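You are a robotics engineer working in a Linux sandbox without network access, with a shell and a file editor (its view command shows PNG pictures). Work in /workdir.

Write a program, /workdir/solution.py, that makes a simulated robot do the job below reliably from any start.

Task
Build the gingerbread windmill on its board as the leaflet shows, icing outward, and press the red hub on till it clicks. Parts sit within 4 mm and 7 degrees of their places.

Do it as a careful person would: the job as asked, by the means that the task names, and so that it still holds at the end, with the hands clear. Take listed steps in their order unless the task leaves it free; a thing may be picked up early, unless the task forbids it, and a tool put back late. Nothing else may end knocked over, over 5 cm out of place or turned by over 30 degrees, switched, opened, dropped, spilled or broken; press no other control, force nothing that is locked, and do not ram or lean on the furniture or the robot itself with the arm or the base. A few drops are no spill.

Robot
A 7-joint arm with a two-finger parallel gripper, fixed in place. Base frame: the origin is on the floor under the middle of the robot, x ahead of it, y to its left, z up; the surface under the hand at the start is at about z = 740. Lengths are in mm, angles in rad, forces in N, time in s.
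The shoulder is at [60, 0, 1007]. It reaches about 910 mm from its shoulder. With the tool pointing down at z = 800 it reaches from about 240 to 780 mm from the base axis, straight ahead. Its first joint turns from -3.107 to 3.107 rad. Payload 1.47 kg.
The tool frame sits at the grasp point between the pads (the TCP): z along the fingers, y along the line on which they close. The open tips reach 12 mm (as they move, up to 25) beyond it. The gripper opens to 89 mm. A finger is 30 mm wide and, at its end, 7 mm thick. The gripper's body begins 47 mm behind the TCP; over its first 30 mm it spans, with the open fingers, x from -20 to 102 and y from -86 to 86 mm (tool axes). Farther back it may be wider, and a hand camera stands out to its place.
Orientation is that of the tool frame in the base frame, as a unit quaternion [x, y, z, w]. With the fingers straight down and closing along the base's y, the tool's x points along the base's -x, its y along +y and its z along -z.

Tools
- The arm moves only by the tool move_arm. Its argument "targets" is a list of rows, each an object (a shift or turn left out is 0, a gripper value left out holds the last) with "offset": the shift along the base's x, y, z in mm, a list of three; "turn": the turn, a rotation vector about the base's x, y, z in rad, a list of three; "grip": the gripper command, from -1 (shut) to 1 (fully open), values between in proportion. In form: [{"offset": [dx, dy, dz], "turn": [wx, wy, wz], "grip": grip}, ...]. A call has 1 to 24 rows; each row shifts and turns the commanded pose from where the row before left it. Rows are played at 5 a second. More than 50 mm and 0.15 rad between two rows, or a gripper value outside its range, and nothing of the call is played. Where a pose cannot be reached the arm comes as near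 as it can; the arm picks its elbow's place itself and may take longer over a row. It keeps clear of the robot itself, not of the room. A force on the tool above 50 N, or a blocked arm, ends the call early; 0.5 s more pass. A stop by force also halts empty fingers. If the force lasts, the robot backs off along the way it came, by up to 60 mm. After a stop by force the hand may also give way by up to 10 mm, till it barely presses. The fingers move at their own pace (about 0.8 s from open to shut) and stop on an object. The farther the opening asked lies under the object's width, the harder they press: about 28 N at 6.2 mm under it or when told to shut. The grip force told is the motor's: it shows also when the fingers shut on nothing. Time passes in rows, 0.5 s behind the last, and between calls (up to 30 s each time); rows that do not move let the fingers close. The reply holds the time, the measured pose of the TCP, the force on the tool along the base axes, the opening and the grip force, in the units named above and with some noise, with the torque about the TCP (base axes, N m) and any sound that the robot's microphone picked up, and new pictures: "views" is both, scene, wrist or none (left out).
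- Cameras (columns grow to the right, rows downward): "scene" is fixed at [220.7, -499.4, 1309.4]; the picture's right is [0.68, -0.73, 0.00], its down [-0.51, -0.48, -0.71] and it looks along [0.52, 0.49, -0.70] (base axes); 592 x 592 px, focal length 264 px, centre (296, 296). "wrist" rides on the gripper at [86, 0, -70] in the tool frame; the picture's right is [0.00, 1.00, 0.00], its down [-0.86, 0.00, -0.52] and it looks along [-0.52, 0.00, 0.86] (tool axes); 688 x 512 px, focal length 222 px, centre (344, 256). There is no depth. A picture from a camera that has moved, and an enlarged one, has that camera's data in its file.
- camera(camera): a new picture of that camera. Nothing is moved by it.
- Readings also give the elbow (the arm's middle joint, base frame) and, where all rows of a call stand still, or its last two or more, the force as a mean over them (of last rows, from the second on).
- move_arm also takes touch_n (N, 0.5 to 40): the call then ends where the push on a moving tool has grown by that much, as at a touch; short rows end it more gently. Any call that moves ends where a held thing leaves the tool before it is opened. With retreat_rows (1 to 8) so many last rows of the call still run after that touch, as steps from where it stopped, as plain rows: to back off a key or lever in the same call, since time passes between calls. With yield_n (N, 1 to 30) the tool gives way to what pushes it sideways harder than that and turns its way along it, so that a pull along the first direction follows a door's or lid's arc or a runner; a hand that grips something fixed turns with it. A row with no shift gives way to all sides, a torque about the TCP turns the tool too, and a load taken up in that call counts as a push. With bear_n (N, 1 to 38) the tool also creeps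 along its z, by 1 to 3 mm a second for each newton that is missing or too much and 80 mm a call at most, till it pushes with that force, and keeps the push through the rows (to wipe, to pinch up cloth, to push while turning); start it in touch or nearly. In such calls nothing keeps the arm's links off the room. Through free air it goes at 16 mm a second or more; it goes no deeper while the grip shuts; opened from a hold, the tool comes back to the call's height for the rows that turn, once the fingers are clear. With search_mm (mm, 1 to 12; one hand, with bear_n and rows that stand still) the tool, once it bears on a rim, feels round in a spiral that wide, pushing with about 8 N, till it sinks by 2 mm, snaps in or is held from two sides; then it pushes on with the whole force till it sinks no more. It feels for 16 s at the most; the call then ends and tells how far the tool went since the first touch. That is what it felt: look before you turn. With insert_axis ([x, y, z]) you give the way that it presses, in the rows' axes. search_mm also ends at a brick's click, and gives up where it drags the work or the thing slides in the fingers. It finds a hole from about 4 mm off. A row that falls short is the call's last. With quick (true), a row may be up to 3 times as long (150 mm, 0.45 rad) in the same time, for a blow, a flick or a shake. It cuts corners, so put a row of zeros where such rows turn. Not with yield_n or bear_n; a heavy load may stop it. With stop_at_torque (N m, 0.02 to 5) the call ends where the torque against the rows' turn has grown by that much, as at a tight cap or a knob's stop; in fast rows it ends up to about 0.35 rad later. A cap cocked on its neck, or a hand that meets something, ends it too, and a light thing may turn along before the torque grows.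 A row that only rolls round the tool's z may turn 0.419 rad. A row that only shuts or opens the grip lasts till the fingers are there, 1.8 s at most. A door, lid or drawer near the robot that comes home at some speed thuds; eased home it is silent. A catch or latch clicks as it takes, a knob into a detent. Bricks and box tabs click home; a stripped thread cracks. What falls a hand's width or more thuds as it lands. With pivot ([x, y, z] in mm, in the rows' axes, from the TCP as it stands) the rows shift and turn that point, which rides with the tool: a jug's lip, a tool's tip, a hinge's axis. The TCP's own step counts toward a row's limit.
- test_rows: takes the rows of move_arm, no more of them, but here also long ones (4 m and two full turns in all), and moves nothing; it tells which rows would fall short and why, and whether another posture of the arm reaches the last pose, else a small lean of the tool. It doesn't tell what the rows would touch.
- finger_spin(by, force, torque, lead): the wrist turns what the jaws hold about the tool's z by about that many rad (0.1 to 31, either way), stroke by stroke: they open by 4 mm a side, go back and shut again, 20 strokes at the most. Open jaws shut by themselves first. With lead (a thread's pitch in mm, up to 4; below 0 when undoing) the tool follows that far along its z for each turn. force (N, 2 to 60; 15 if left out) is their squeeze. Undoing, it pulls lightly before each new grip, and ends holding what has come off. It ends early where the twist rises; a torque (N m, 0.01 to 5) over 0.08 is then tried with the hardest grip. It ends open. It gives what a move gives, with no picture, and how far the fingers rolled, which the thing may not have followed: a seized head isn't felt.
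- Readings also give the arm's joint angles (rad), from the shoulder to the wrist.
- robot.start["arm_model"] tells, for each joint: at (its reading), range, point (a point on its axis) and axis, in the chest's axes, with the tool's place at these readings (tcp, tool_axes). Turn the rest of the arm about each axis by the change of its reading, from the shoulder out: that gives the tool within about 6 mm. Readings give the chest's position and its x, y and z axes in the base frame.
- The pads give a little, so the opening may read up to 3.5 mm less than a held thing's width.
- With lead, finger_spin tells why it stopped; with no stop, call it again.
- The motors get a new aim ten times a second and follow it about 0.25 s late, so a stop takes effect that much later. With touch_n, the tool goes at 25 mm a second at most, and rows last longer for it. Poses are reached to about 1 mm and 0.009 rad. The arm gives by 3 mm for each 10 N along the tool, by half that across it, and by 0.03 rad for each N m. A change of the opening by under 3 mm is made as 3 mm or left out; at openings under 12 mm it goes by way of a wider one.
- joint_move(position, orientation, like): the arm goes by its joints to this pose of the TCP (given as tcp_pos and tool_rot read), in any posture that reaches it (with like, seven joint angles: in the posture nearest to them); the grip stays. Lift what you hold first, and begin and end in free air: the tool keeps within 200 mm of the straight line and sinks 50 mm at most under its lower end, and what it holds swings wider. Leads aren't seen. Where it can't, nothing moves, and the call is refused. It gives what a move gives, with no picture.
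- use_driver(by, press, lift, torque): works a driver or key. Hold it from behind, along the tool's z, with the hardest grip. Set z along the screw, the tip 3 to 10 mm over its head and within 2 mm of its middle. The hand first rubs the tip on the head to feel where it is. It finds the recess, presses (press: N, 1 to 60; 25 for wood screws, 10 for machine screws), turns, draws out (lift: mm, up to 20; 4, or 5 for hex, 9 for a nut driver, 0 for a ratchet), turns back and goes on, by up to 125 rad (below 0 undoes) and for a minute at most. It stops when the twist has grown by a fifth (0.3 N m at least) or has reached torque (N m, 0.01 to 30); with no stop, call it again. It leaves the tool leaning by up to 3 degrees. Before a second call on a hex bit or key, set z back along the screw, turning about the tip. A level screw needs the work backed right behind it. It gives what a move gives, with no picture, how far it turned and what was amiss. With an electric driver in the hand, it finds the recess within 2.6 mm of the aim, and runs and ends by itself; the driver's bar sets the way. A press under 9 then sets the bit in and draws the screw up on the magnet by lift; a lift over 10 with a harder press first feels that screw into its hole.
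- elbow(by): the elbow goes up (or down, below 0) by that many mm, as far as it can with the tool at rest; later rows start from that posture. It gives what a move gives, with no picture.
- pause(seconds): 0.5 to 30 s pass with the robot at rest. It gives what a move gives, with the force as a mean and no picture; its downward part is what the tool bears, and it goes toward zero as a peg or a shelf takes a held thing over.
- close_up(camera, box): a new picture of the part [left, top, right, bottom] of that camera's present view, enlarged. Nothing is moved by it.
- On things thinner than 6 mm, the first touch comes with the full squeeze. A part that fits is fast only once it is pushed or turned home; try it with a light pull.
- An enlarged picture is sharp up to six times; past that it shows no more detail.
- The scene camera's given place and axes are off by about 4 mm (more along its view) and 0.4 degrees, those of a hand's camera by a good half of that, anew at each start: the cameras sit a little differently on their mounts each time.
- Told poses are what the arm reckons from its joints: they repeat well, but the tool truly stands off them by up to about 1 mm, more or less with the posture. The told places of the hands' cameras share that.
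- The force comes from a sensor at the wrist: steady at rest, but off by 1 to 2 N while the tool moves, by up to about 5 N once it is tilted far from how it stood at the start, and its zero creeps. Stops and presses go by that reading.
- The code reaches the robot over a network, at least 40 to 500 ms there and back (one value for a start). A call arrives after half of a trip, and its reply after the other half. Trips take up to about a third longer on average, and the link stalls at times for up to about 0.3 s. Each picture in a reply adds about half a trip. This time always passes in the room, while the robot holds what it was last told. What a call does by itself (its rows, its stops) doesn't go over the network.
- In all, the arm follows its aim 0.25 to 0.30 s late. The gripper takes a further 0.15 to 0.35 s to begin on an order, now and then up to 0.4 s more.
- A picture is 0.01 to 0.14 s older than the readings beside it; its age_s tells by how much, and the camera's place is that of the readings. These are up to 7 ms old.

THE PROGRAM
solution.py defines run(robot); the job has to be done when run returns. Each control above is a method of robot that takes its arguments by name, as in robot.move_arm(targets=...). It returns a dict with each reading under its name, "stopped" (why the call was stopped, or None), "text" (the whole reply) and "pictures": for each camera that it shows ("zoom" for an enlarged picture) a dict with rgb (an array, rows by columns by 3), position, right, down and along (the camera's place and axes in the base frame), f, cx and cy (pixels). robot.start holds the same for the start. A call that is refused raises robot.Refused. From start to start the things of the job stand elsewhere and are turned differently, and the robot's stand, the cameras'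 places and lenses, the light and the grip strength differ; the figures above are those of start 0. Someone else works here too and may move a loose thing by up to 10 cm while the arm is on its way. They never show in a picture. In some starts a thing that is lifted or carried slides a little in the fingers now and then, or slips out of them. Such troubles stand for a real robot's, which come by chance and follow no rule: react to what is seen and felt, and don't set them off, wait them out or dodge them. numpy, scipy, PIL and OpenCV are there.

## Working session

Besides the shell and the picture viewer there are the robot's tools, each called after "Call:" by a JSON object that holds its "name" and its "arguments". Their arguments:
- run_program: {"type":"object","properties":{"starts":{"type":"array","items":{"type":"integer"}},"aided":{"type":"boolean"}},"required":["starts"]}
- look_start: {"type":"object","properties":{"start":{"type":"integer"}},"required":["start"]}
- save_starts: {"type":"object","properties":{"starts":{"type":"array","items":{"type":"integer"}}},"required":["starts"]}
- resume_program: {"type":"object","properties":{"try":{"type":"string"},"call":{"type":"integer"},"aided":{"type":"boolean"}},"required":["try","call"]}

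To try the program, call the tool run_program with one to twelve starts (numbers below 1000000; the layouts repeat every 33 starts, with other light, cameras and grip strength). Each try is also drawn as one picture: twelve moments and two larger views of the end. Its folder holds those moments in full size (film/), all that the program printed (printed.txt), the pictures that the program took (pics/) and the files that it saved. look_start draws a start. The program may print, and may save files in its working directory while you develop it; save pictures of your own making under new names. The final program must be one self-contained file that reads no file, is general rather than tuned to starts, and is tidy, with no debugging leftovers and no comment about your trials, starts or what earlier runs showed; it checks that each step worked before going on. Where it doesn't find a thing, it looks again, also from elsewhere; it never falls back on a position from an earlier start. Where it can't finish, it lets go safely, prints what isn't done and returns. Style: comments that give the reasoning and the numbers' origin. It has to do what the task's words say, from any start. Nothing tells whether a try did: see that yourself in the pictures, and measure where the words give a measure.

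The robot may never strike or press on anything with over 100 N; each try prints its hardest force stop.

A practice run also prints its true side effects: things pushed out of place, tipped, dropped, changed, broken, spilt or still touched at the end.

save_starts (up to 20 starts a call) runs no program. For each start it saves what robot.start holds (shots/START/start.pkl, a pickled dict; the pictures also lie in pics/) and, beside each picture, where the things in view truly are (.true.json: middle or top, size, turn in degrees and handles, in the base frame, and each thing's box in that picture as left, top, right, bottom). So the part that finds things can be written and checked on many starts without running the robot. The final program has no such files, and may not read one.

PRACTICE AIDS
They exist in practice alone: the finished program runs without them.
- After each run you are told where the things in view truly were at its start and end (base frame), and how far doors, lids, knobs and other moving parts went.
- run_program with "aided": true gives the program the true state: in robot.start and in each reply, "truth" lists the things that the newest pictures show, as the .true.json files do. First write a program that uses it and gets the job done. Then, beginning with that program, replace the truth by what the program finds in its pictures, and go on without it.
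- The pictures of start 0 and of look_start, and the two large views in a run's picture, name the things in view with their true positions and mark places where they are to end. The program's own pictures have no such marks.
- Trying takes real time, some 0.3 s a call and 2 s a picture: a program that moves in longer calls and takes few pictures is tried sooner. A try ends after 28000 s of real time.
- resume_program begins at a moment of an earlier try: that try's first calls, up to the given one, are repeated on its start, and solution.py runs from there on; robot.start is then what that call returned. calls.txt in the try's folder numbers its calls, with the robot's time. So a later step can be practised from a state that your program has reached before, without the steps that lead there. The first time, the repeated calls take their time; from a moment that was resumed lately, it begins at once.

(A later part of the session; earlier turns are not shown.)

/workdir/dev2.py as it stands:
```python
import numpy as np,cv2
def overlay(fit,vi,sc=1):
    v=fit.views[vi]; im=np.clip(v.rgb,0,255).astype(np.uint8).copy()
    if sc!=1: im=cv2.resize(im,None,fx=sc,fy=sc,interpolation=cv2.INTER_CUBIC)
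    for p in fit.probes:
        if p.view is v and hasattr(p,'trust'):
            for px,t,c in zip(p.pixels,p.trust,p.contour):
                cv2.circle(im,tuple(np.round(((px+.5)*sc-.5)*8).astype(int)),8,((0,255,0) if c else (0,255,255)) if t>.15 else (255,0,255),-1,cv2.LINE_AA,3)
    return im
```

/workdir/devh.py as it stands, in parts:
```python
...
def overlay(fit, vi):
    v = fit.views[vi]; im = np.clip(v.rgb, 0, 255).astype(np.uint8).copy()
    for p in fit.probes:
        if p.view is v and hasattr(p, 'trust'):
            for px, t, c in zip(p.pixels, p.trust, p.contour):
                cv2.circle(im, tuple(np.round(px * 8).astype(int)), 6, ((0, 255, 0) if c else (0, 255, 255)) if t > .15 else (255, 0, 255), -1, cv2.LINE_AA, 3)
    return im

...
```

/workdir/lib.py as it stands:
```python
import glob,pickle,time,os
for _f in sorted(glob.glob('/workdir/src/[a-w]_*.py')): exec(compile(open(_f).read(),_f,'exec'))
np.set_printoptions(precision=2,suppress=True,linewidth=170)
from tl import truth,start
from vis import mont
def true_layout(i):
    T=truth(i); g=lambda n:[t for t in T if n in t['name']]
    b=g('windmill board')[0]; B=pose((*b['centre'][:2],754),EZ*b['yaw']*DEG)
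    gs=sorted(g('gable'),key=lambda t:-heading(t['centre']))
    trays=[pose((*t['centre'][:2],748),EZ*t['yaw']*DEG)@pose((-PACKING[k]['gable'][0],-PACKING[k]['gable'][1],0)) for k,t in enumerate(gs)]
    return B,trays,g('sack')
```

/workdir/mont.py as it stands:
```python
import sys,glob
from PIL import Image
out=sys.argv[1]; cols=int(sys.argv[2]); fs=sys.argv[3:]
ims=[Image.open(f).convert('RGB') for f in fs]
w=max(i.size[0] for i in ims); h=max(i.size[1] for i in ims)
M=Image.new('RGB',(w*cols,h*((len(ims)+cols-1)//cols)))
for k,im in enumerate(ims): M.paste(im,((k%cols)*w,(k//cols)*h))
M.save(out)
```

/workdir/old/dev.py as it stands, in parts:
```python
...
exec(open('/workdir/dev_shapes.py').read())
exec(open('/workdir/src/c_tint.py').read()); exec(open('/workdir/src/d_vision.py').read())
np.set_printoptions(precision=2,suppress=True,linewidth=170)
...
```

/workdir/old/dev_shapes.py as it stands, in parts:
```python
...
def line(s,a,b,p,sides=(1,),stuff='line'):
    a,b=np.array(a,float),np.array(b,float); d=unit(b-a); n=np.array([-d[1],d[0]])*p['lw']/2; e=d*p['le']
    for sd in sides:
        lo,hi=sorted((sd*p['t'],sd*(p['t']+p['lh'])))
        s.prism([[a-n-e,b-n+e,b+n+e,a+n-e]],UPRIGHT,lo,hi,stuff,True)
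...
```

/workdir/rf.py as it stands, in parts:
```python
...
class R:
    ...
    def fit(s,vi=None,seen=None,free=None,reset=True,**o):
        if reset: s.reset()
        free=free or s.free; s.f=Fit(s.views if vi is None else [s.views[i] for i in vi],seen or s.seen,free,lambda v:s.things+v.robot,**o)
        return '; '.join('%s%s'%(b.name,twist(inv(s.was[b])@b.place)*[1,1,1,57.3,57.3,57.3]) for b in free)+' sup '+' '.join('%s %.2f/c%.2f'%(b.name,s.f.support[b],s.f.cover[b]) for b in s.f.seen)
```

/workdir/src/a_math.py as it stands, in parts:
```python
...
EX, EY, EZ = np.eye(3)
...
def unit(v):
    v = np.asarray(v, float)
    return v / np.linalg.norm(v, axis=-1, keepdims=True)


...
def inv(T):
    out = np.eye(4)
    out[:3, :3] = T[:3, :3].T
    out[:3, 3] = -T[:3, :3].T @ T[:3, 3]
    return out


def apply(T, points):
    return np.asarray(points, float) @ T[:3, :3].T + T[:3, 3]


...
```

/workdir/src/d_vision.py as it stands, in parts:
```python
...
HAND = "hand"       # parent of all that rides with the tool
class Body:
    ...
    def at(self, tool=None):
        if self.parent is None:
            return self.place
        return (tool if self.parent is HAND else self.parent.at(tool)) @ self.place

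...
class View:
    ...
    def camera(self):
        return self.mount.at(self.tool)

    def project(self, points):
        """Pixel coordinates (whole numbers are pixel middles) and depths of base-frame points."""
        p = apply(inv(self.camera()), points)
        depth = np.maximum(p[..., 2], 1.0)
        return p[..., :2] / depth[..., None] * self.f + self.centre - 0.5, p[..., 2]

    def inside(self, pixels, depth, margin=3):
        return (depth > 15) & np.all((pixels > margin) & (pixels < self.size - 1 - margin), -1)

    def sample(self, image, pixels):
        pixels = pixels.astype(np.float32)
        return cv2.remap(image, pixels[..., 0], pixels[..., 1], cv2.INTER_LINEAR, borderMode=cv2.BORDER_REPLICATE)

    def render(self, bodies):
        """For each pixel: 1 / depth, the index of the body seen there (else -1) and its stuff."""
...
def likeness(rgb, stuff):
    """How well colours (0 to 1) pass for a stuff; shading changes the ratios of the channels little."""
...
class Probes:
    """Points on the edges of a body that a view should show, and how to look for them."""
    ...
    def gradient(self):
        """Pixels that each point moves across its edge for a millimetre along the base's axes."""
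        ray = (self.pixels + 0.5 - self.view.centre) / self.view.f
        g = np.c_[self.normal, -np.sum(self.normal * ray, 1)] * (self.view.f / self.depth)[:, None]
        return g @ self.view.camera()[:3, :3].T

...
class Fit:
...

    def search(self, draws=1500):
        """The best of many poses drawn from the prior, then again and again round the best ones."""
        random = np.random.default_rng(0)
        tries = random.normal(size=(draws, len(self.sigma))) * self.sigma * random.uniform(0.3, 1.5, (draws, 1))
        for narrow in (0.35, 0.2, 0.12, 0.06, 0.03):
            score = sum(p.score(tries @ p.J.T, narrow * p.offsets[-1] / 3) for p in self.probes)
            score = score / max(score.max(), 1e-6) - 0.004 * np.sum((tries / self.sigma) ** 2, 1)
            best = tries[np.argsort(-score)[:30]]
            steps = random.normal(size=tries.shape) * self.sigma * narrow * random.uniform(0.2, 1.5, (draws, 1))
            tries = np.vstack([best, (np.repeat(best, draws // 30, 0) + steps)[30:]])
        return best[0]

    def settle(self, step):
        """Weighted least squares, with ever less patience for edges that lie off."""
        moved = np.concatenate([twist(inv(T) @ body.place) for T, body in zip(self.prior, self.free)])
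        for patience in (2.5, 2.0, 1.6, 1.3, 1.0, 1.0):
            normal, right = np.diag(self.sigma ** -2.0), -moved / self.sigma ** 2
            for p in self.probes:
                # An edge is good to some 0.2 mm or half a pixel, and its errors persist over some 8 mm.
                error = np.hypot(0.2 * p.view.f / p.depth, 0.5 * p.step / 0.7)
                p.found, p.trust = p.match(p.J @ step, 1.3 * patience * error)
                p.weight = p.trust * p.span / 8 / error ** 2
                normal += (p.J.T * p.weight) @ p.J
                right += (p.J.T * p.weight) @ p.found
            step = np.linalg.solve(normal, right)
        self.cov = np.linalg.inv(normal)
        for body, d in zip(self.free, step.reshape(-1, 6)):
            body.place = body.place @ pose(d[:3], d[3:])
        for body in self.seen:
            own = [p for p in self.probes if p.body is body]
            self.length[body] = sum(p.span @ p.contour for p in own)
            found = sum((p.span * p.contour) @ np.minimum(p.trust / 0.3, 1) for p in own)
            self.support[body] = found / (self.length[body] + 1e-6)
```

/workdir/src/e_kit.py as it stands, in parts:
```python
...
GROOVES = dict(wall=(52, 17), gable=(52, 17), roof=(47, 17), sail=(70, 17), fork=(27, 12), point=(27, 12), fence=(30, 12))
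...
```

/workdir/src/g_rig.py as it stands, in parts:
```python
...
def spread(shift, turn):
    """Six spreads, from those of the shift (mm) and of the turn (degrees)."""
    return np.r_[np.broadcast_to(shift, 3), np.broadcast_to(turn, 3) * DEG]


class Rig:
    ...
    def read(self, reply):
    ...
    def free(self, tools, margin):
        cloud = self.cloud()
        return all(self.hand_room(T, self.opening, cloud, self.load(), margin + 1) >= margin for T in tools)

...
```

```bash
cd /workdir && head -20 runs/020_start0/printed.txt | cut -c1-330; python3 mont.py v/m.png 1 runs/020_start0/fit{010,012}.jpg
```

```text
  fit1 #238 hub[-0.4 -0.0 0.2 -0.0 0.0 0.2]; board[0.2 -0.2 -1.0 0.1 -0.0 0.2]; scene[0.8 0.2 1.4 -0.0 -0.1 -0.1]; axle[-0.4 0.3 0.0 0.3 -0.0 0.2] | sup hub 0.59/67 c0.85 board 0.86/2162 c0.93 axle 0.77/325 c0.79 0.9s
   #241 move_arm keys {'heard': 'snap'}
['snap']
== roof at call 244 t 422
 take roof g 0.00 at [ 0.  0. 67.] depth 32 cost 0.00 tilt 0 q [-0.8   0.57 -0.    1.7  -0.    0.87  1.19]
  fit2 #249 tray[-0.2 0.8 -0.5 0.0 0.1 -0.2]; roof[-0.1 0.1 0.0 -0.0 -0.0 0.0] | sup tray 0.56/2142 c0.94 roof 0.94/208 c0.86 0.6s
 put right roof cost 0.11 tilt 41 q [-0.27 -0.13  0.05  2.47  0.78  1.14  2.44]
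  fit3 #259 hold[-1.5 0.2 0.4 -0.1 -0.4 -0.1]; board[0.6 -0.2 -0.1 0.0 -0.1 -0.1]; scene[2.2 -0.2 -2.6 -0.0 -0.1 0.1]; gable[0.2 0.7 0.1 0.9 -0.0 0.3]; gable[0.0 -3.0 0.2 -1.6 0.2 0.3] | sup roof 0.71/239 c0.74 board 0.77/1613 c0.97 gable 0.67/430 c0.91 gable 0.93/1159 c0.92 1.0s
   #263 move_arm keys {'stopped in row 4': "the force on the tool changed by as much as was asked; the commanded pose now lies on the row's line, as far along as the tool got"}
   #263 move_arm F [0.1 0.5 0.1] open 6.3 stopped in row 4: the force on the tool changed by as much as was asked; the commanded pose now lies on the row's line, as far alo
  fit4 #267 roof[-0.4 -0.8 -0.6 -0.4 -0.1 -0.1]; board[0.1 0.0 -0.3 0.0 -0.0 -0.0]; scene[1.1 0.0 -0.4 -0.0 -0.1 0.0]; gable[-0.2 0.3 -0.1 0.1 0.1 0.0]; gable[0.3 -0.1 0.1 0.1 0.0 0.1] | sup roof 0.60/361 c0.71 board 0.81/1497 c0.96 gable 0.66/439 c0.84 gable 0.93/1120 c0.91 1.0s
== left roof at call 268 t 462
 take roof g 0.06 at [ 0.  0. 73.] depth 26 cost 0.00 tilt 0 q [0.69 0.41 0.   1.95 0.   0.79 2.26]
  fit5 #273 tray[-0.9 -0.0 -0.0 -0.1 0.1 0.1]; roof[0.1 0.1 0.0 -0.1 -0.0 0.2] | sup tray 0.69/2044 c0.95 roof 0.97/208 c0.90 0.4s
 put left roof cost 0.37 tilt 30 q [ 0.38 -0.16 -0.04  2.4  -0.55  1.15  0.61]
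  fit6 #283 hold[-0.7 0.2 0.3 -0.3 0.2 0.4]; board[-2.2 1.7 -0.2 -0.0 0.1 -0.2]; scene[-0.7 1.5 -1.5 -0.1 0.1 0.1]; gable[0.4 -0.1 -0.2 0.3 0.0 0.1]; gable[-0.6 0.1 -0.0 -0.0 -0.1 0.1] | sup roof 0.90/1799 c0.74 board 0.73/1600 c0.98 gable 0.55/237 c0.95 gable 0.90/490 c0.85 1.2s
   #287 move_arm keys {'stopped in row 5': "the force on the tool changed by as much as was asked; the commanded pose now lies on the row's line, as far along as the tool got"}
   #287 move_arm F [-0.3  0.   0.4] open 5.9 stopped in row 5: the force on the tool changed by as much as was asked; the commanded pose now lies on the row's line, as far alo
  fit7 #291 roof[0.7 1.0 0.6 -0.1 -0.2 0.3]; board[-0.5 0.5 0.1 -0.1 0.0 -0.2]; scene[-0.6 -0.6 -1.2 -0.1 0.1 0.1]; gable[0.4 -0.3 -0.2 -0.2 0.1 0.1]; gable[-0.2 0.3 -0.1 0.3 0.0 -0.0] | sup roof 0.93/3052 c0.71 board 0.67/1715 c0.98 gable 0.63/221 c0.92 gable 0.87/442 c0.80 1.3s
== stick at call 292 t 503
```

View /workdir/v/m.png

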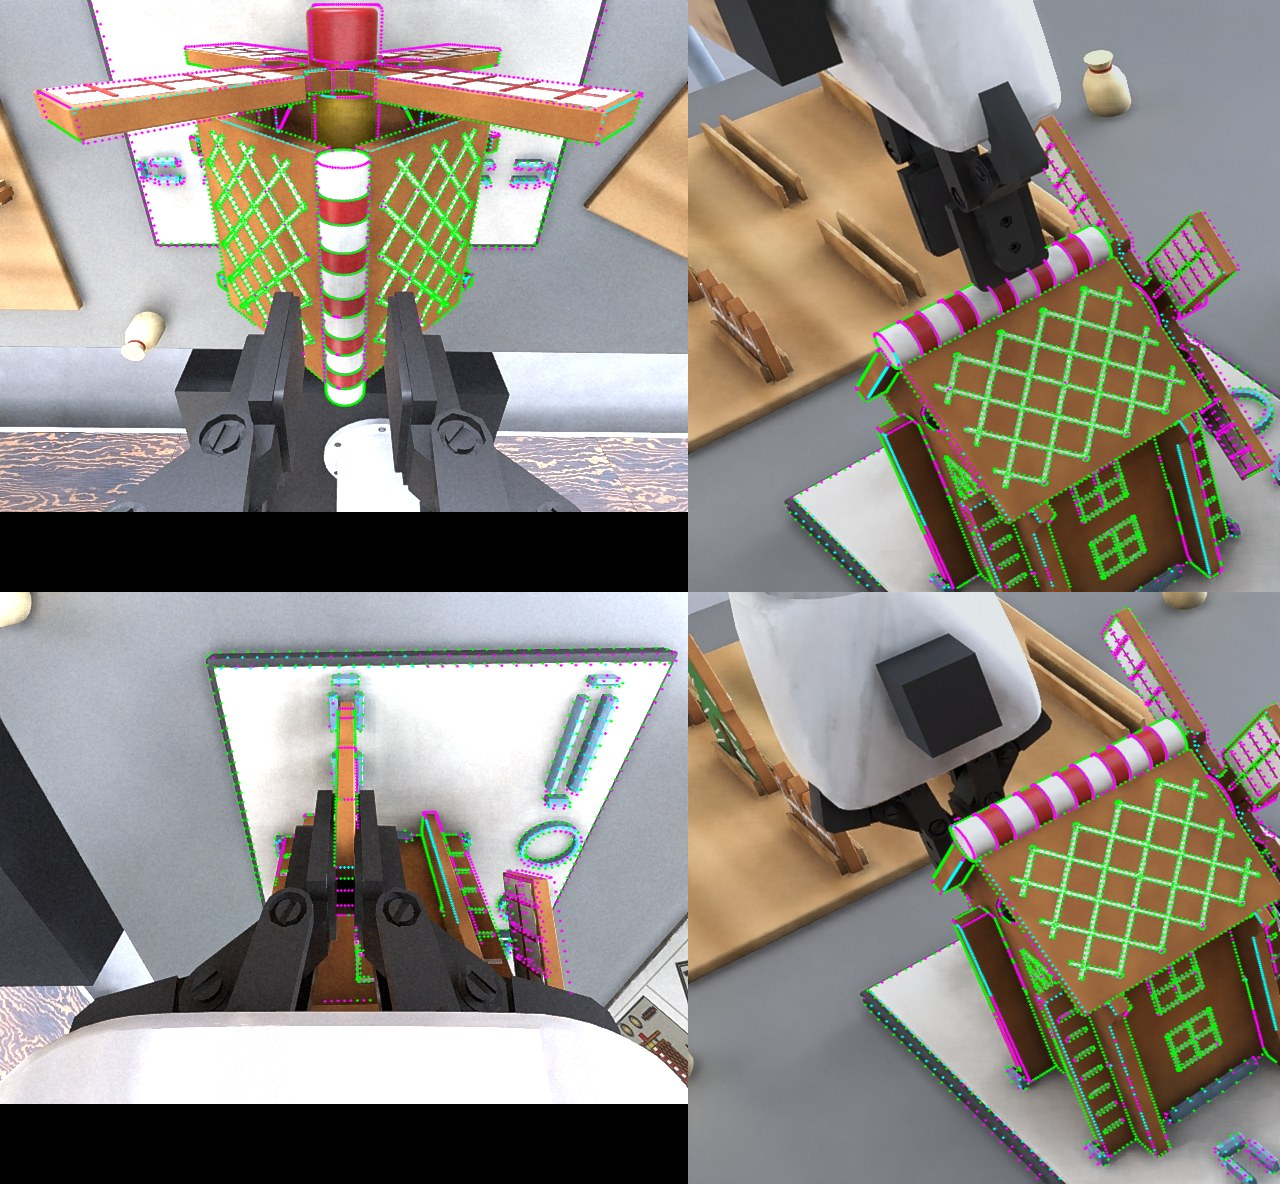

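```bash
cd /workdir && cat > t7.py <<'E'
from rf import *
from PIL import Image
r=R('runs/020_start0/fit012.pkl')
ims=[]
def crop(im): return cv2.resize(im[60:300,270:430],None,fx=4,fy=4,interpolation=cv2.INTER_CUBIC)
def draw(v,body):
    im=crop(np.clip(v.rgb,0,255).astype(np.uint8)); s=body.solid; T=body.at(v.tool)
    for a,b,d in zip(s.a,s.b,s.decor):
        if d or a[0]*np.sign((inv(T)@v.camera())[0,3])<9: continue
        p=(v.project(apply(T,[a,b]))[0]+.5-(270,60))*4-.5
        cv2.line(im,tuple(np.int32(p[0]*8)),tuple(np.int32(p[1]*8)),(0,0,255),1,cv2.LINE_AA,3)
    return im
v=r.views[0]; part=r.seen[0]
ims=[crop(np.clip(v.rgb,0,255).astype(np.uint8)),draw(v,part)]
print(r.fit()); ims.append(draw(v,part))
Image.fromarray(np.hstack(ims)).save('v/m.png')
E
python3 t7.py
```

```text
hold[-3.91  0.19 -0.17  0.32 -0.9   0.11]; board[ 1.01 -1.8   0.4  -0.04 -0.11  0.31]; scene[ 3.03 -1.75  1.39  0.02 -0.18 -0.13] sup fork 0.59/c0.69 board 0.78/c0.95 gable 0.57/c0.95 sail 0.32/c0.39 wall 0.68/c0.90 roof 0.96/c0.73 gable 0.90/c0.89 wall 0.89/c0.84 roof 0.68/c0.89 hub 0.01/c0.01 stick 0.90/c0.91 axle 0.18/c0.44
```

View /workdir/v/m.png

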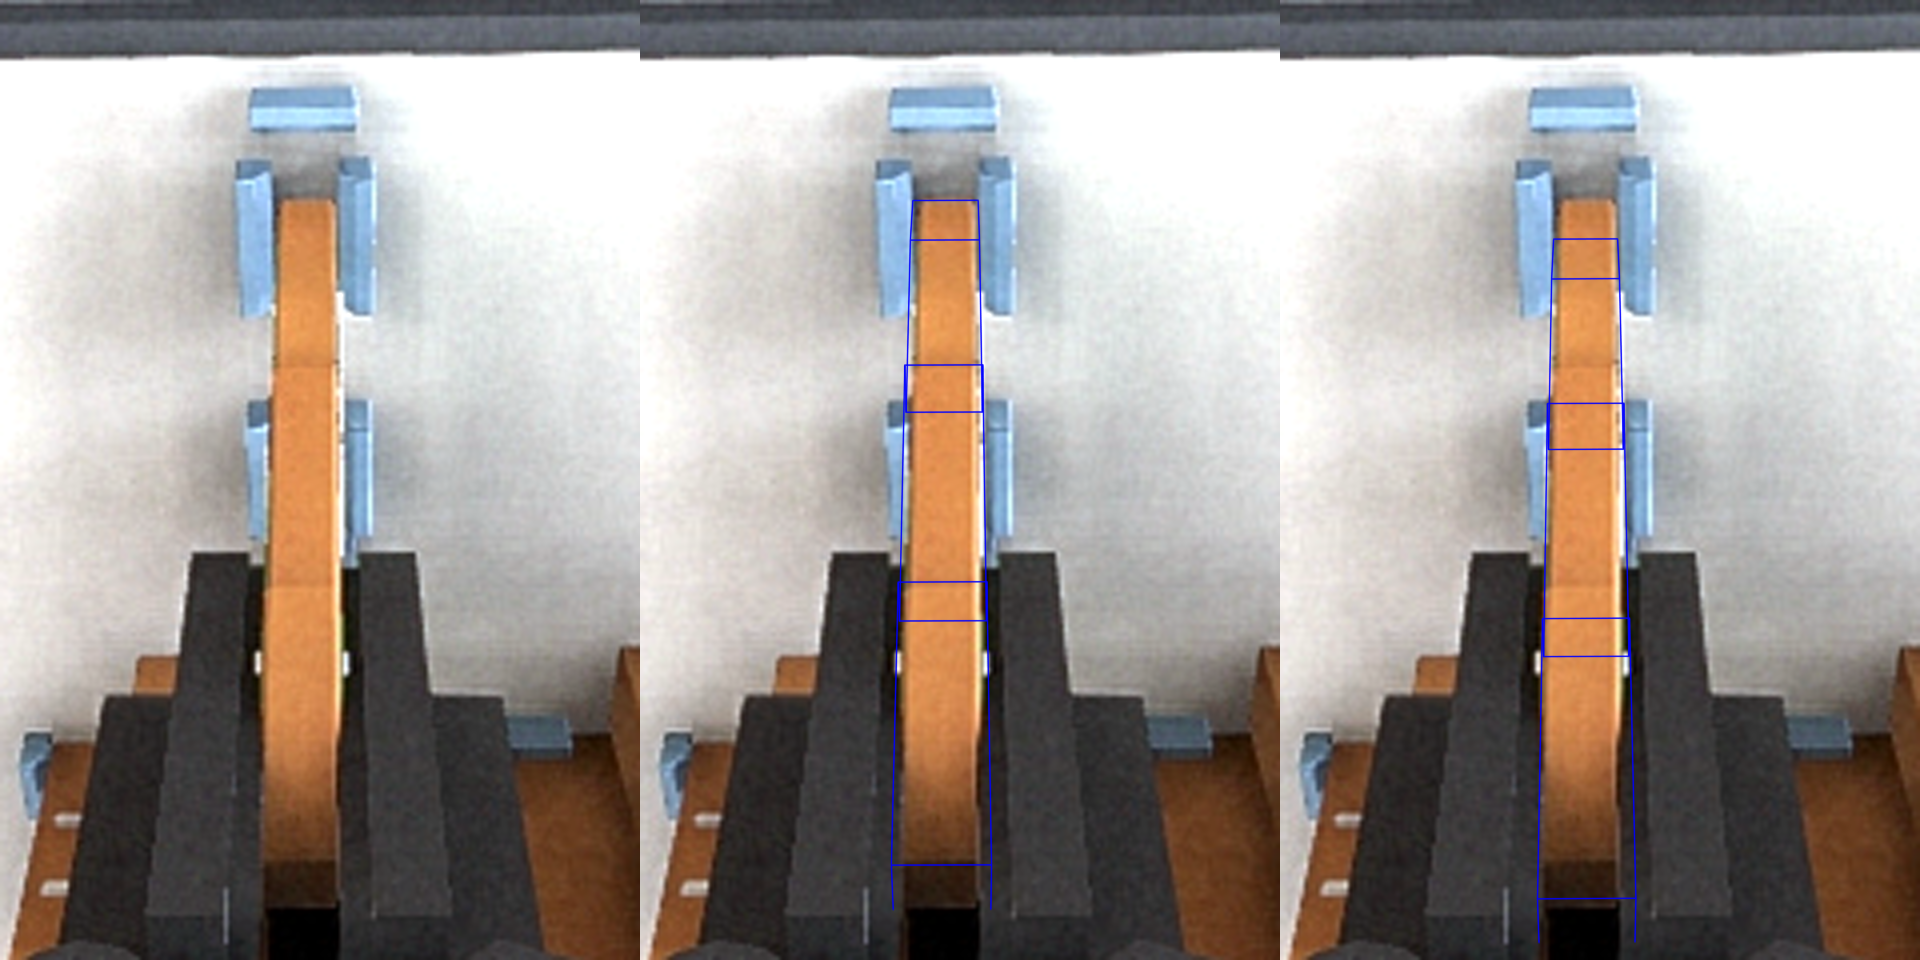

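```bash
cd /workdir && cat > t7.py <<'E'
from rf import *
from PIL import Image
ims=[]
for f in sorted(glob.glob('runs/01[2-6]_start0/fit*.pkl')+glob.glob('runs/020_start0/fit*.pkl')):
    try: r=R(f)
    except Exception as e: continue
    p=r.seen[0]
    if p.parent is not None and p.parent is not HAND and p.parent.name=='hold' and p.name in GROOVES:
        v=r.views[0]; T=p.at(v.tool); eye=(inv(T)@v.camera())[:3,3]
        # near boundary points
        s=p.solid; out=[]
        for a,b,n,m,d in zip(s.a,s.b,s.n,s.m,s.decor):
            if d or a[1]>-3 or b[1]>-3 or np.linalg.norm(a-b)<9: continue
            mid=(a+b)/2*(1,0,1)
            if n@unit(eye-mid)<.3: continue
            P=apply(T,mid+np.linspace(-6,6,121)[:,None]*EY); px,dp=v.project(P)
            if not v.inside(px,dp).all(): continue
            c=v.sample(v.rgb,px[None])[0]; l=likeness(c,1)>.5
            if not l[60]: continue
            g=np.linalg.norm(np.gradient(c,axis=0),axis=1)
            lo=15+g[15:45].argmax(); hi=76+g[76:106].argmax()
            out.append('(%.0f,%.0f) %.1f..%.1f=%.1f'%(mid[0],mid[2],lo/10-6,hi/10-6,(hi-lo)/10))
        print(f[5:],p.name,'; '.join(out))
        px=v.project(apply(T,s.cloud))[0]; x=int(np.median(px[:,0]))
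        ims.append(cv2.resize(np.clip(v.rgb[:430,x-50:x+50],0,255).astype(np.uint8),None,fx=2.4,fy=2.4,interpolation=cv2.INTER_CUBIC))
Image.fromarray(np.hstack(ims[-9:])).save('v/m.png')
E
python3 t7.py
```

```text
014_start0/fit010.pkl wall (49,100) -3.3..3.0=6.3; (40,72) -4.4..4.3=8.7; (0,100) -3.2..2.3=5.5; (-32,72) -4.5..4.5=9.0; (-49,100) -3.3..3.5=6.8
014_start0/fit013.pkl wall (49,100) -3.5..3.0=6.5; (32,72) -4.5..4.5=9.0; (0,100) -1.6..3.1=4.7; (-40,72) -2.7..4.3=7.0; (-49,100) -3.0..3.2=6.2
014_start0/fit016.pkl gable (30,27) -4.2..3.2=7.4; (55,43) -4.0..2.1=6.1; (30,124) -3.0..3.2=6.2; (-38,27) -3.9..2.0=5.9; (-6,118) -3.5..4.3=7.8; (0,112) -3.6..4.3=7.9
014_start0/fit019.pkl gable (30,124) -3.0..2.7=5.7; (0,150) -3.3..3.2=6.5; (-38,27) -4.5..3.9=8.4; (-6,118) -3.3..4.2=7.5; (0,112) -3.4..3.8=7.2
016_start0/fit002.pkl sail (-64,64) -3.3..3.7=7.0; (-17,-8) -1.6..3.4=5.0; (-52,-32) -1.9..1.7=3.6; (32,52) -3.4..3.5=6.9; (8,17) -3.7..3.8=7.5; (6,0) -2.2..3.9=6.1; (0,-6) -3.5..3.0=6.5
020_start0/fit003.pkl roof (50,37) -3.6..4.1=7.7
020_start0/fit006.pkl roof (50,37) -3.1..2.7=5.8; (0,74) -2.8..3.1=5.9
020_start0/fit012.pkl fork (30,5) -3.2..3.4=6.6; (26,20) -3.1..3.1=6.2; (22,41) -3.5..3.0=6.5; (16,62) -2.8..2.9=5.7; (-4,53) -2.8..3.9=6.7
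```

View /workdir/v/m.png

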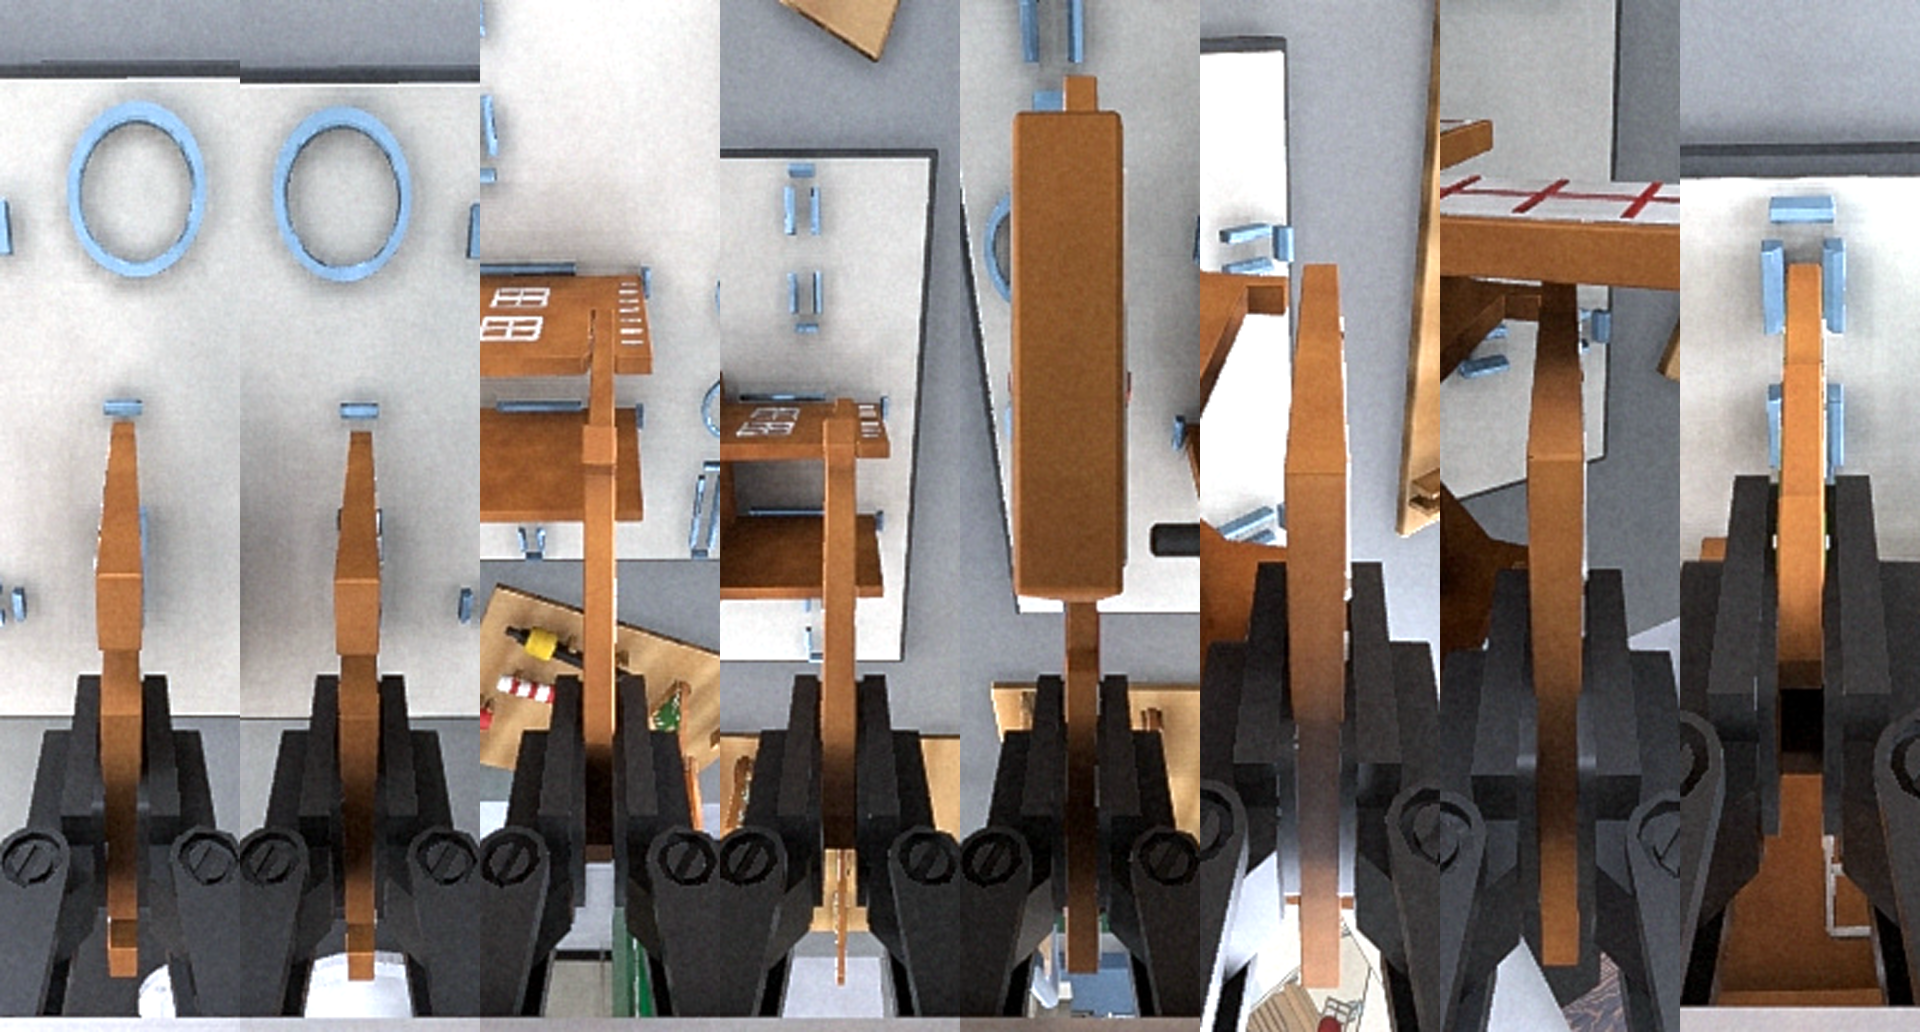

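```bash
cd /workdir && python3 - <<'E'
s=open('src/d_vision.py').read()
a=s.index("    def search(self, draws=1500):"); b=s.index("    def settle(self, step):")
s=s[:a]+'''    def search(self, draws=900):
        """Body after body: the best of many poses drawn from its prior, then again and again round the best."""
        random, step = np.random.default_rng(0), np.zeros(len(self.sigma))
        for first in range(0, len(step), 6):
            own = np.s_[first:first + 6]
            sigma, moving = self.sigma[own], [p for p in self.probes if p.J[:, own].any()]
            # Edges that wait for no later body are the surest guide, if there are enough of them.
            probes = [p for p in moving if not p.J[:, first + 6:].any()]
            probes = probes if sum(p.span.sum() for p in probes) > 150 else moving
            tries = random.normal(size=(draws, 6)) * sigma * np.linspace(0, 1.5, draws)[:, None]
            for narrow in (0.35, 0.2, 0.12, 0.06, 0.03) if probes else ():
                score = sum(p.score(p.J @ step + tries @ p.J[:, own].T, narrow * p.offsets[-1] / 3) for p in probes)
                # A step of one spread has to gain 2 mm of edge, and a 250th of all that is found.
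                score -= (2 + 0.004 * score.max()) * np.sum((tries / sigma) ** 2, 1)
                best = tries[np.argsort(-score)[:30]]
                steps = random.normal(size=tries.shape) * sigma * narrow * random.uniform(0.2, 1.5, (draws, 1))
                tries = np.vstack([best, (np.repeat(best, draws // 30, 0) + steps)[30:]])
            step[own] = tries[0]
        return step

'''+s[b:]
s=s.replace('''                p.weight = p.trust * p.span / 8 / error ** 2
                normal += (p.J.T * p.weight) @ p.J
                right += (p.J.T * p.weight) @ p.found
''','''                weight = p.trust * p.span / 8 / error ** 2
                # Glare and rounded edges swell or shrink a whole contour by as much, so that tells nothing.
                swell = weight * p.contour
                pull = p.J.T * weight - np.outer(p.J.T @ swell, swell) / (swell.sum() + np.median(error) ** -2)
                normal += pull @ p.J
                right += pull @ p.found
''')
open('src/d_vision.py','w').write(s)
E
cat > t7.py <<'E'
from rf import *
from PIL import Image
order=lambda r:{b:r.free[b] for b in sorted(r.free,key=lambda b:(b.parent is not None or b.name=='sack')+(b.name=='scene')*.5+(b.name=='hold' or b is r.seen[0] and b.parent is not None))}
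for f in sorted(glob.glob('runs/01[56]_start0/fit*.pkl')+glob.glob('runs/020_start0/fit*.pkl')):
    r=R(f); t=time.time(); o=r.fit(free=order(r)); print(f[5:8],f[-7:-4],r.seen[0].name,o.split(' sup ')[0].replace('  ',' '),'sup %.2f c%.2f'%(r.f.support[r.seen[0]],r.f.cover[r.seen[0]]),'%.1f'%(time.time()-t))
E
python3 t7.py | sed 's/\.\([0-9]\)[0-9]/.\1/g'
```

```text
015 001 tray tray[-0.6 -0.9 -1.3 0.0 0.0 0.3]; axle[ 0.5 -0.3 -0.1 0.0 -0.  -0.1] sup 0.6 c0.8 0.4
015 002 axle board[ 0.3 -0.2 0.6 0.0 -0.0 0.0]; scene[ 0.3 -0.1 0.7 0.0 -0.0 -0.0]; gable[ 2.3 -0.5 0.5 -0.1 -0.6 0.6]; gable[ 0.2  0.4 0.0 0.3 -0.1 -0.0]; hold[ 2.1 -0.2 -0.1 -0.1 0.3 -1.2 ] sup 0.8 c0.7 0.8
015 003 axle board[-0.3 -0.0 -0.1 -0.1  0.0 0.0]; scene[ 0.5 0.1 0.8 0.0 -0.0 -0.0]; gable[ 0.5 0.2 0.1 0.2 -0.2 0.8]; gable[-0.2 0.0 0.1 0.2 -0.1 0.1]; axle[ 0.5 -0.4 -0.6 -0.0 0.0 -0.3] sup 0.8 c0.8 0.8
015 004 tray tray[-0.7 0.2 -0.5 -0.1 -0.0 -0.0]; sail[ 0.4 -0.2 0.0 -0.  0.0 0.0] sup 0.6 c0.9 0.4
016 001 tray tray[-0.5 0.2 -0.7 -0.1 -0.0 -0.0]; sail[ 0.5 -0.2 0.0 0.0 0.  0.0] sup 0.7 c0.9 0.4
016 002 sail board[ 0.2 -0.1 0.5 0.0 -0.0 -0. ]; scene[-0.5 0.3 1.2 0.0 0.  0.0]; axle[-0.2 -0.0 -0.0 0.1 0.  0.0]; hold[ 1.9 -0.1 -3.3 0.0 0.0 -0.0] sup 0.4 c0.6 0.9
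016 003 sail board[-0.3 0.2 0.4 -0.3 0.0 -0.0]; scene[-0.0 -0.1 1.4 0.0 -0.0 -0.0]; axle[ 0.1 -1.1 -0.0 0.2 -0.  0.2]; sail[ 1.3 -3.0 -1.4 1.1 -0.4 0.3] sup 0.5 c0.5 1.0
016 004 tray tray[-0.5 -0.0 -0.3 -0.2 -0.1 -0.1]; hub[ 1.3 0.0 -0.0 0.0 -0.  0.0] sup 0.5 c0.9 0.3
016 005 hub tray[-0.1  0.5 0.8 -0.1 0.0 -0.2]; scene[-0.4 -0.4 -1.2 -0.0 0.1  0.0]; hold[ 0.5 0.0 -0.4 -0.  0.0 -0.0] sup 0.7 c0.6 0.5
016 006 hub tray[ 0.0 0.5 0.3 -0.0 0.0 0.0]; scene[ 0.1 -0.5 -0.3 -0.0 0.0 0.0]; hub[ 0.1 -0.2 0.5 -0.3 0.0 -0.0] sup 0.7 c0.7 0.5
016 007 tray tray[-0.5 -0.4 -0.4 0.1 0.0 0. ]; hub[ 0.2 -0.2 -0.0 0.0 0.  0. ] sup 0.5 c0.9 0.3
016 008 hub board[ 0.0 -0.3 -0.1 -0.0 0.0 -0.0]; scene[-0.9 1.2  2.6 0.1 0.0 -0.0]; axle[ 0.0 -0.1 -0.0 0.1 -0.0 0.0]; hold[ 0.4 -0.0 0.4 -0.  -0.0 0.0] sup 0.7 c0.7 0.8
016 009 hub board[ 0.1 -0.5 0.5 -0.2 0.0 0.1]; scene[ 1.2 0.3 0.3 0.1 -0.0 -0.1]; axle[-0.2 1.6 -0.0 0.4 -0.0 -0.4]; hub[-0.5 -0.8 -0.9 -0.0 -0.0 -0.0] sup 0.7 c0.9 0.9
020 001 hub board[ 0.2 -0.1 -0.8 0.0 -0.0 0.1]; scene[ 0.9 0.2 1.5 0.  -0.0 -0.0]; axle[-0.3 0.2 -0.0 0.3 -0.  0.1]; hub[-0.3 -0.1 0.1 0.1 0.  0.1] sup 0.5 c0.8 0.8
020 002 tray tray[-0.2 0.7 -0.7 -0.  0.0 -0.2]; roof[-0.0 0.0 0.0 -0.0 -0.  0.0] sup 0.5 c0.9 0.5
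020 003 roof board[ 0.5 -0.0 0.1 0.0 -0.1 -0.1]; scene[ 1.7 -0.3 -2.3 -0.0 -0.0 0.1 ]; gable[ 0.2 0.8 0.0 0.9 -0.0 0.3]; gable[ 0.0 -2.9 0.1 -1.6 0.1 0.3]; hold[-0.7 0.0 -0.0 0.0 0.1 -0.1] sup 0.6 c0.7 0.9
020 004 roof board[ 0.0 0.0 -0.1 0.0 -0.0 -0. ]; scene[ 0.7 0.1  0.1 -0.0 -0.0 0.0]; gable[-0.1 0.3 -0.0 0.1 0.0 0.0]; gable[ 0.2 -0.1 0.1 0.0 0.  0.1]; roof[-0.0 -0.2 0.2 0.0 -0.1 -0.2] sup 0.5 c0.7 0.9
020 005 tray tray[-0.6 0.0 0.3 -0.1 0.0 0.0]; roof[ 0.0 -0.0 0.0 0.  -0.0 0.2 ] sup 0.6 c0.9 0.4
020 006 roof board[-2.2 1.7 -0.1 -0.  0.1 -0.1]; scene[-1.0 0.8 -1.1 -0.1  0.0 0.0]; gable[ 0.0 0.1 -0.0 -0.0 0.0 0.2]; gable[-0.5 0.1 -0.0 -0.0 -0.0 0.2]; hold[-0.6 0.0 0.2 -0.3 0.1 0.2] sup 0.9 c0.7 1.2
020 007 roof board[-0.5 0.6 0.0 -0.0 0.0 -0.2]; scene[-1.0 -0.5 -0.5 -0.1  0.0 0.0]; gable[ 0.3 -0.1 -0.1 -0.2 0.2 0.1]; gable[-0.0 0.3 -0.1  0.3 0.0 0.0]; roof[ 0.6 1.0 0.5 -0.1 -0.2 0.3] sup 0.9 c0.7 1.2
020 008 tray tray[ 1.2 0.0 0.1 0.1 0.1 -0.1 ]; stick[ 0.5 -0.4  0.0 0.0 -0.  0.0] sup 0.6 c0.9 0.4
020 009 stick board[ 0.6 0.0 -0.1  0.0 -0.0 0.0]; scene[-1.2 -0.2  1.0 0.0 0.0 -0.0]; gable[ 0.0 -0.0 0.0 -0.0 0.0 0.2 ]; gable[-0.1  0.2 -0.0 0.0 -0.0 -0.1 ]; hold[-1.0 0.2 1.5 -0.0 0.1 -0.2 ] sup 0.7 c0.8 1.1
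020 010 stick board[ 0.0 0.2  0.0 0.0 0.0 -0.0]; scene[-0.3 -0.6  0.2 -0.0 0.  -0.0]; gable[-0.1 0.0 -0.0 0.1 -0.0 0.0]; gable[-0.0 0.0 -0.0 0.0 0.  0.0]; stick[ 0.1 0.0 0.3 0.1 -0.0 -0.1] sup 0.8 c0.9 1.2
020 011 tray tray[-0.1 -0.3  0.4 -0.0 0.0 0.1]; fork[-0.6 0.3 -0.0 -0.1 0.  0.0] sup 0.7 c0.9 0.2
020 012 fork board[ 1.4 -1.7  0.5 -0.0 -0.1 0.3]; scene[ 2.3 -1.9 1.5 0.0 -0.1 -0.1]; hold[-0.2  0.0 0.4 0.0 0.4 0.0] sup 0.5 c0.6 0.9
```

```bash
cd /workdir && cat > t7.py <<'E'
from rf import *
from PIL import Image
order=lambda r:{b:r.free[b] for b in sorted(r.free,key=lambda b:(b.parent is not None or b.name=='sack')+(b.name=='scene')*.5+(b.name=='hold' or b is r.seen[0] and b.parent is not None))}
ims=[]
for f in ['runs/016_start0/fit001.pkl','runs/016_start0/fit002.pkl','runs/016_start0/fit003.pkl']:
    r=R(f); o=r.fit(free=order(r))
    ims+=[np.pad(overlay(r.f,k),((0,592-v.size[1]),(0,688-v.size[0]),(0,0))) for k,v in enumerate(r.views)]
r=R('runs/020_start0/fit010.pkl'); s=r.by['sail']; print(r.fit(free={r.by['board']:spread(1,.2),r.by['scene']:spread(1,.1),s:spread(3,3)})); ims+=[np.pad(overlay(r.f,0),((0,80),(0,0),(0,0)))]
Image.fromarray(np.vstack([np.hstack(ims[:3]),np.hstack(ims[3:])])).save('v/m.png')
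E
python3 t7.py
```

```text
board[ 0.11  0.    0.17 -0.05 -0.01 -0.08]; scene[-0.91 -0.2   1.19  0.01  0.02 -0.06]; sail[ 0.51  0.93 -1.    0.76  0.27  0.1 ] sup stick 0.76/c0.89 board 0.54/c0.97 gable 0.55/c0.93 sail 0.48/c0.68 wall 0.71/c0.96 roof 0.96/c0.71 gable 0.92/c0.88 wall 0.87/c0.82 roof 0.96/c0.68 hub 0.10/c0.81 axle 0.20/c0.81
```

View /workdir/v/m.png

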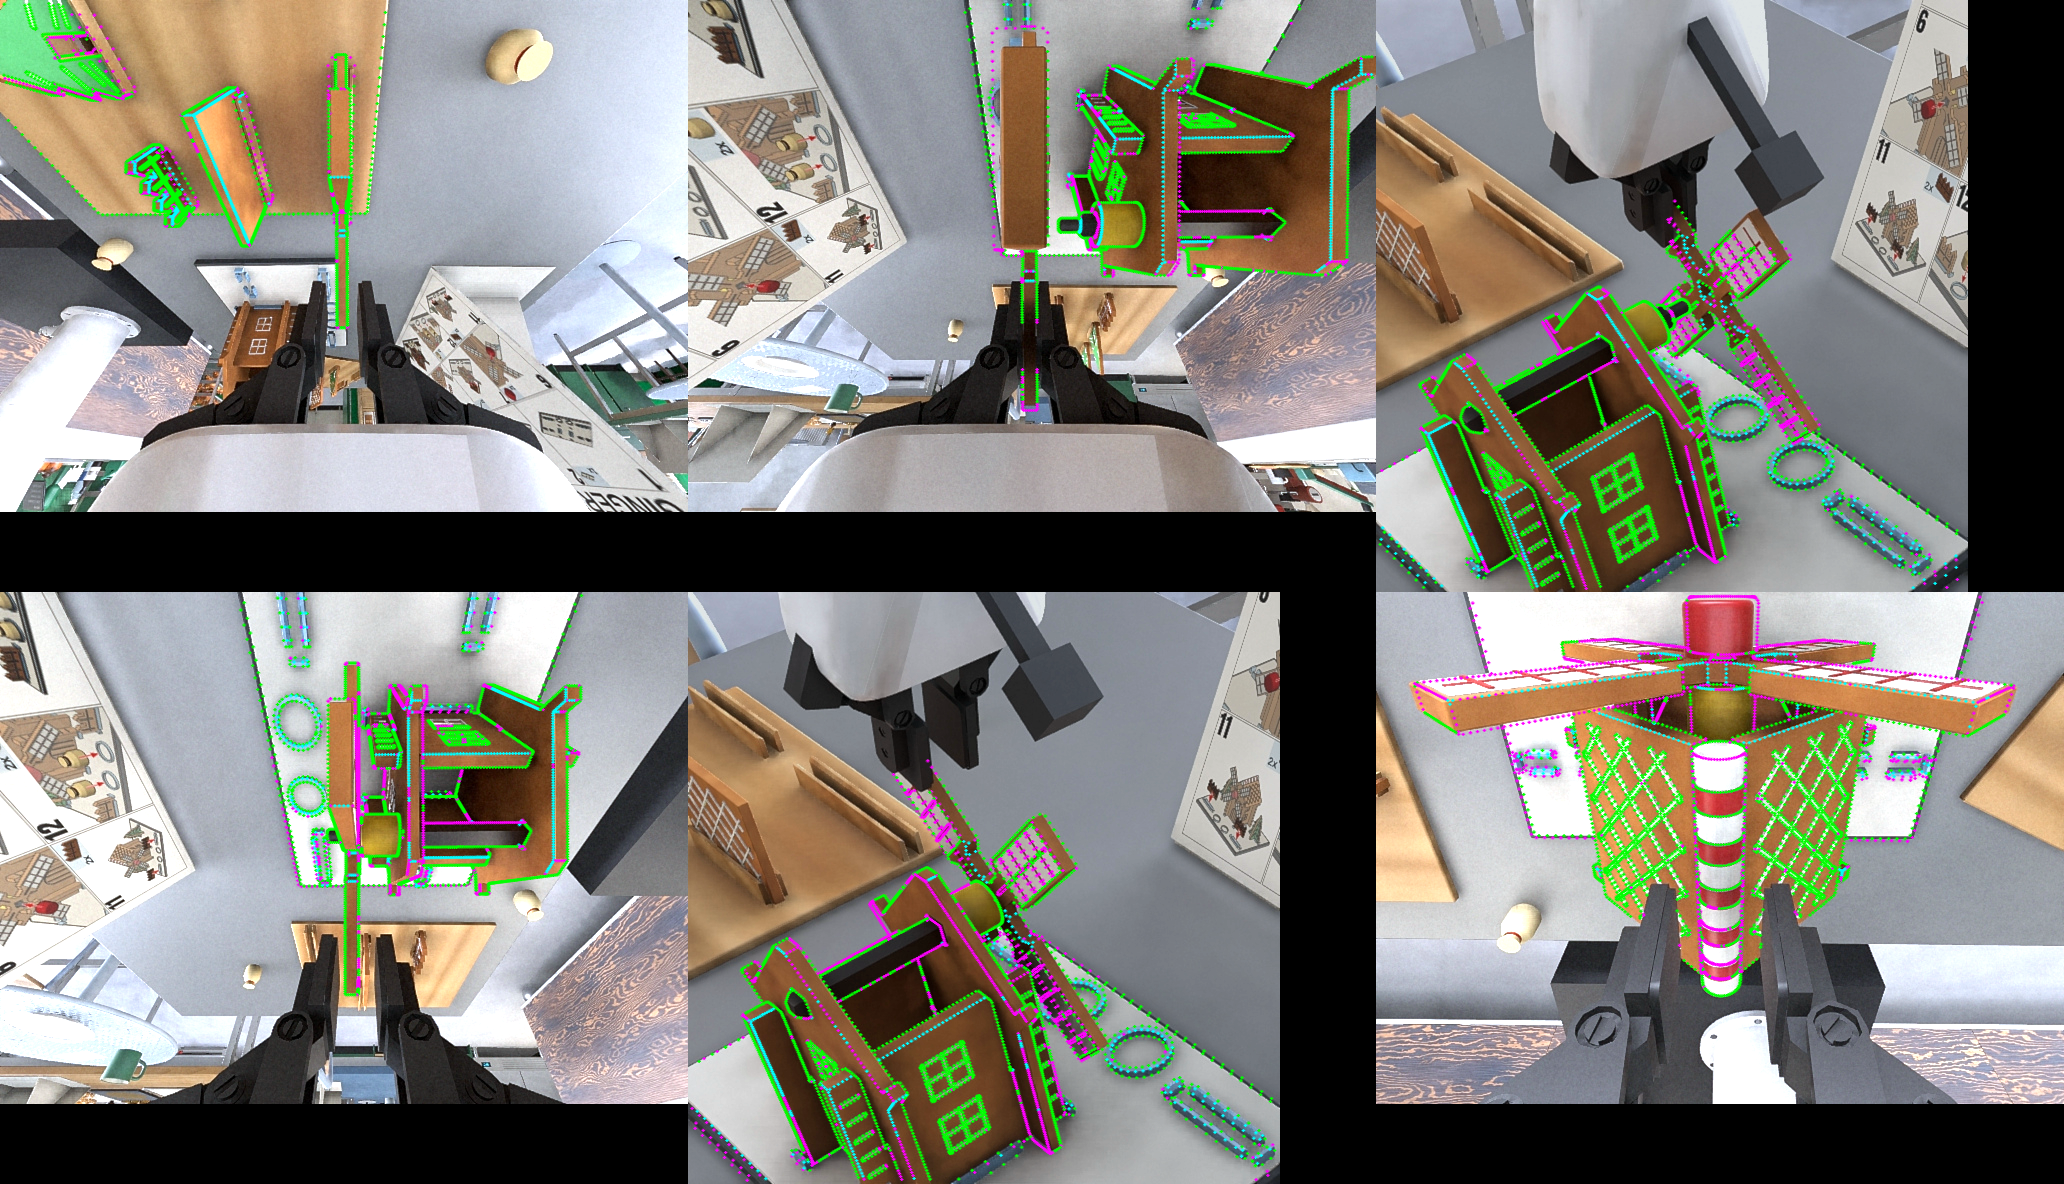

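```bash
cd /workdir && cat > t7.py <<'E'
from rf import *
from PIL import Image
def draw(v,body,things,box,k,on=True):
    x0,y0,x1,y1=box
    im=cv2.resize(np.clip(v.rgb[y0:y1,x0:x1],0,255).astype(np.uint8),None,fx=k,fy=k,interpolation=cv2.INTER_CUBIC)
    p=Probes(v,body,v.render(things+v.robot)[0],3000)
    if on:
      for px in (p.pixels+.5-(x0,y0))*k-.5: cv2.circle(im,tuple(np.int32(px*8)),6,(0,0,255),-1,cv2.LINE_AA,3)
    return im
r=R('runs/016_start0/fit002.pkl'); s=r.seen[0]
r.fit(seen=r.seen[1:],free={r.by['board']:spread(1,.2),r.by['scene']:spread(1,.1)})
a=draw(r.views[1],s,r.things,(260,190,460,450),4); b=draw(r.views[1],s,r.things,(260,190,460,450),4,False); c=draw(r.views[0],s,r.things,(280,0,400,416),2.5)
Image.fromarray(np.hstack([b,a,c])).save('v/m.png')
E
python3 t7.py
```

```text
(no output)
```

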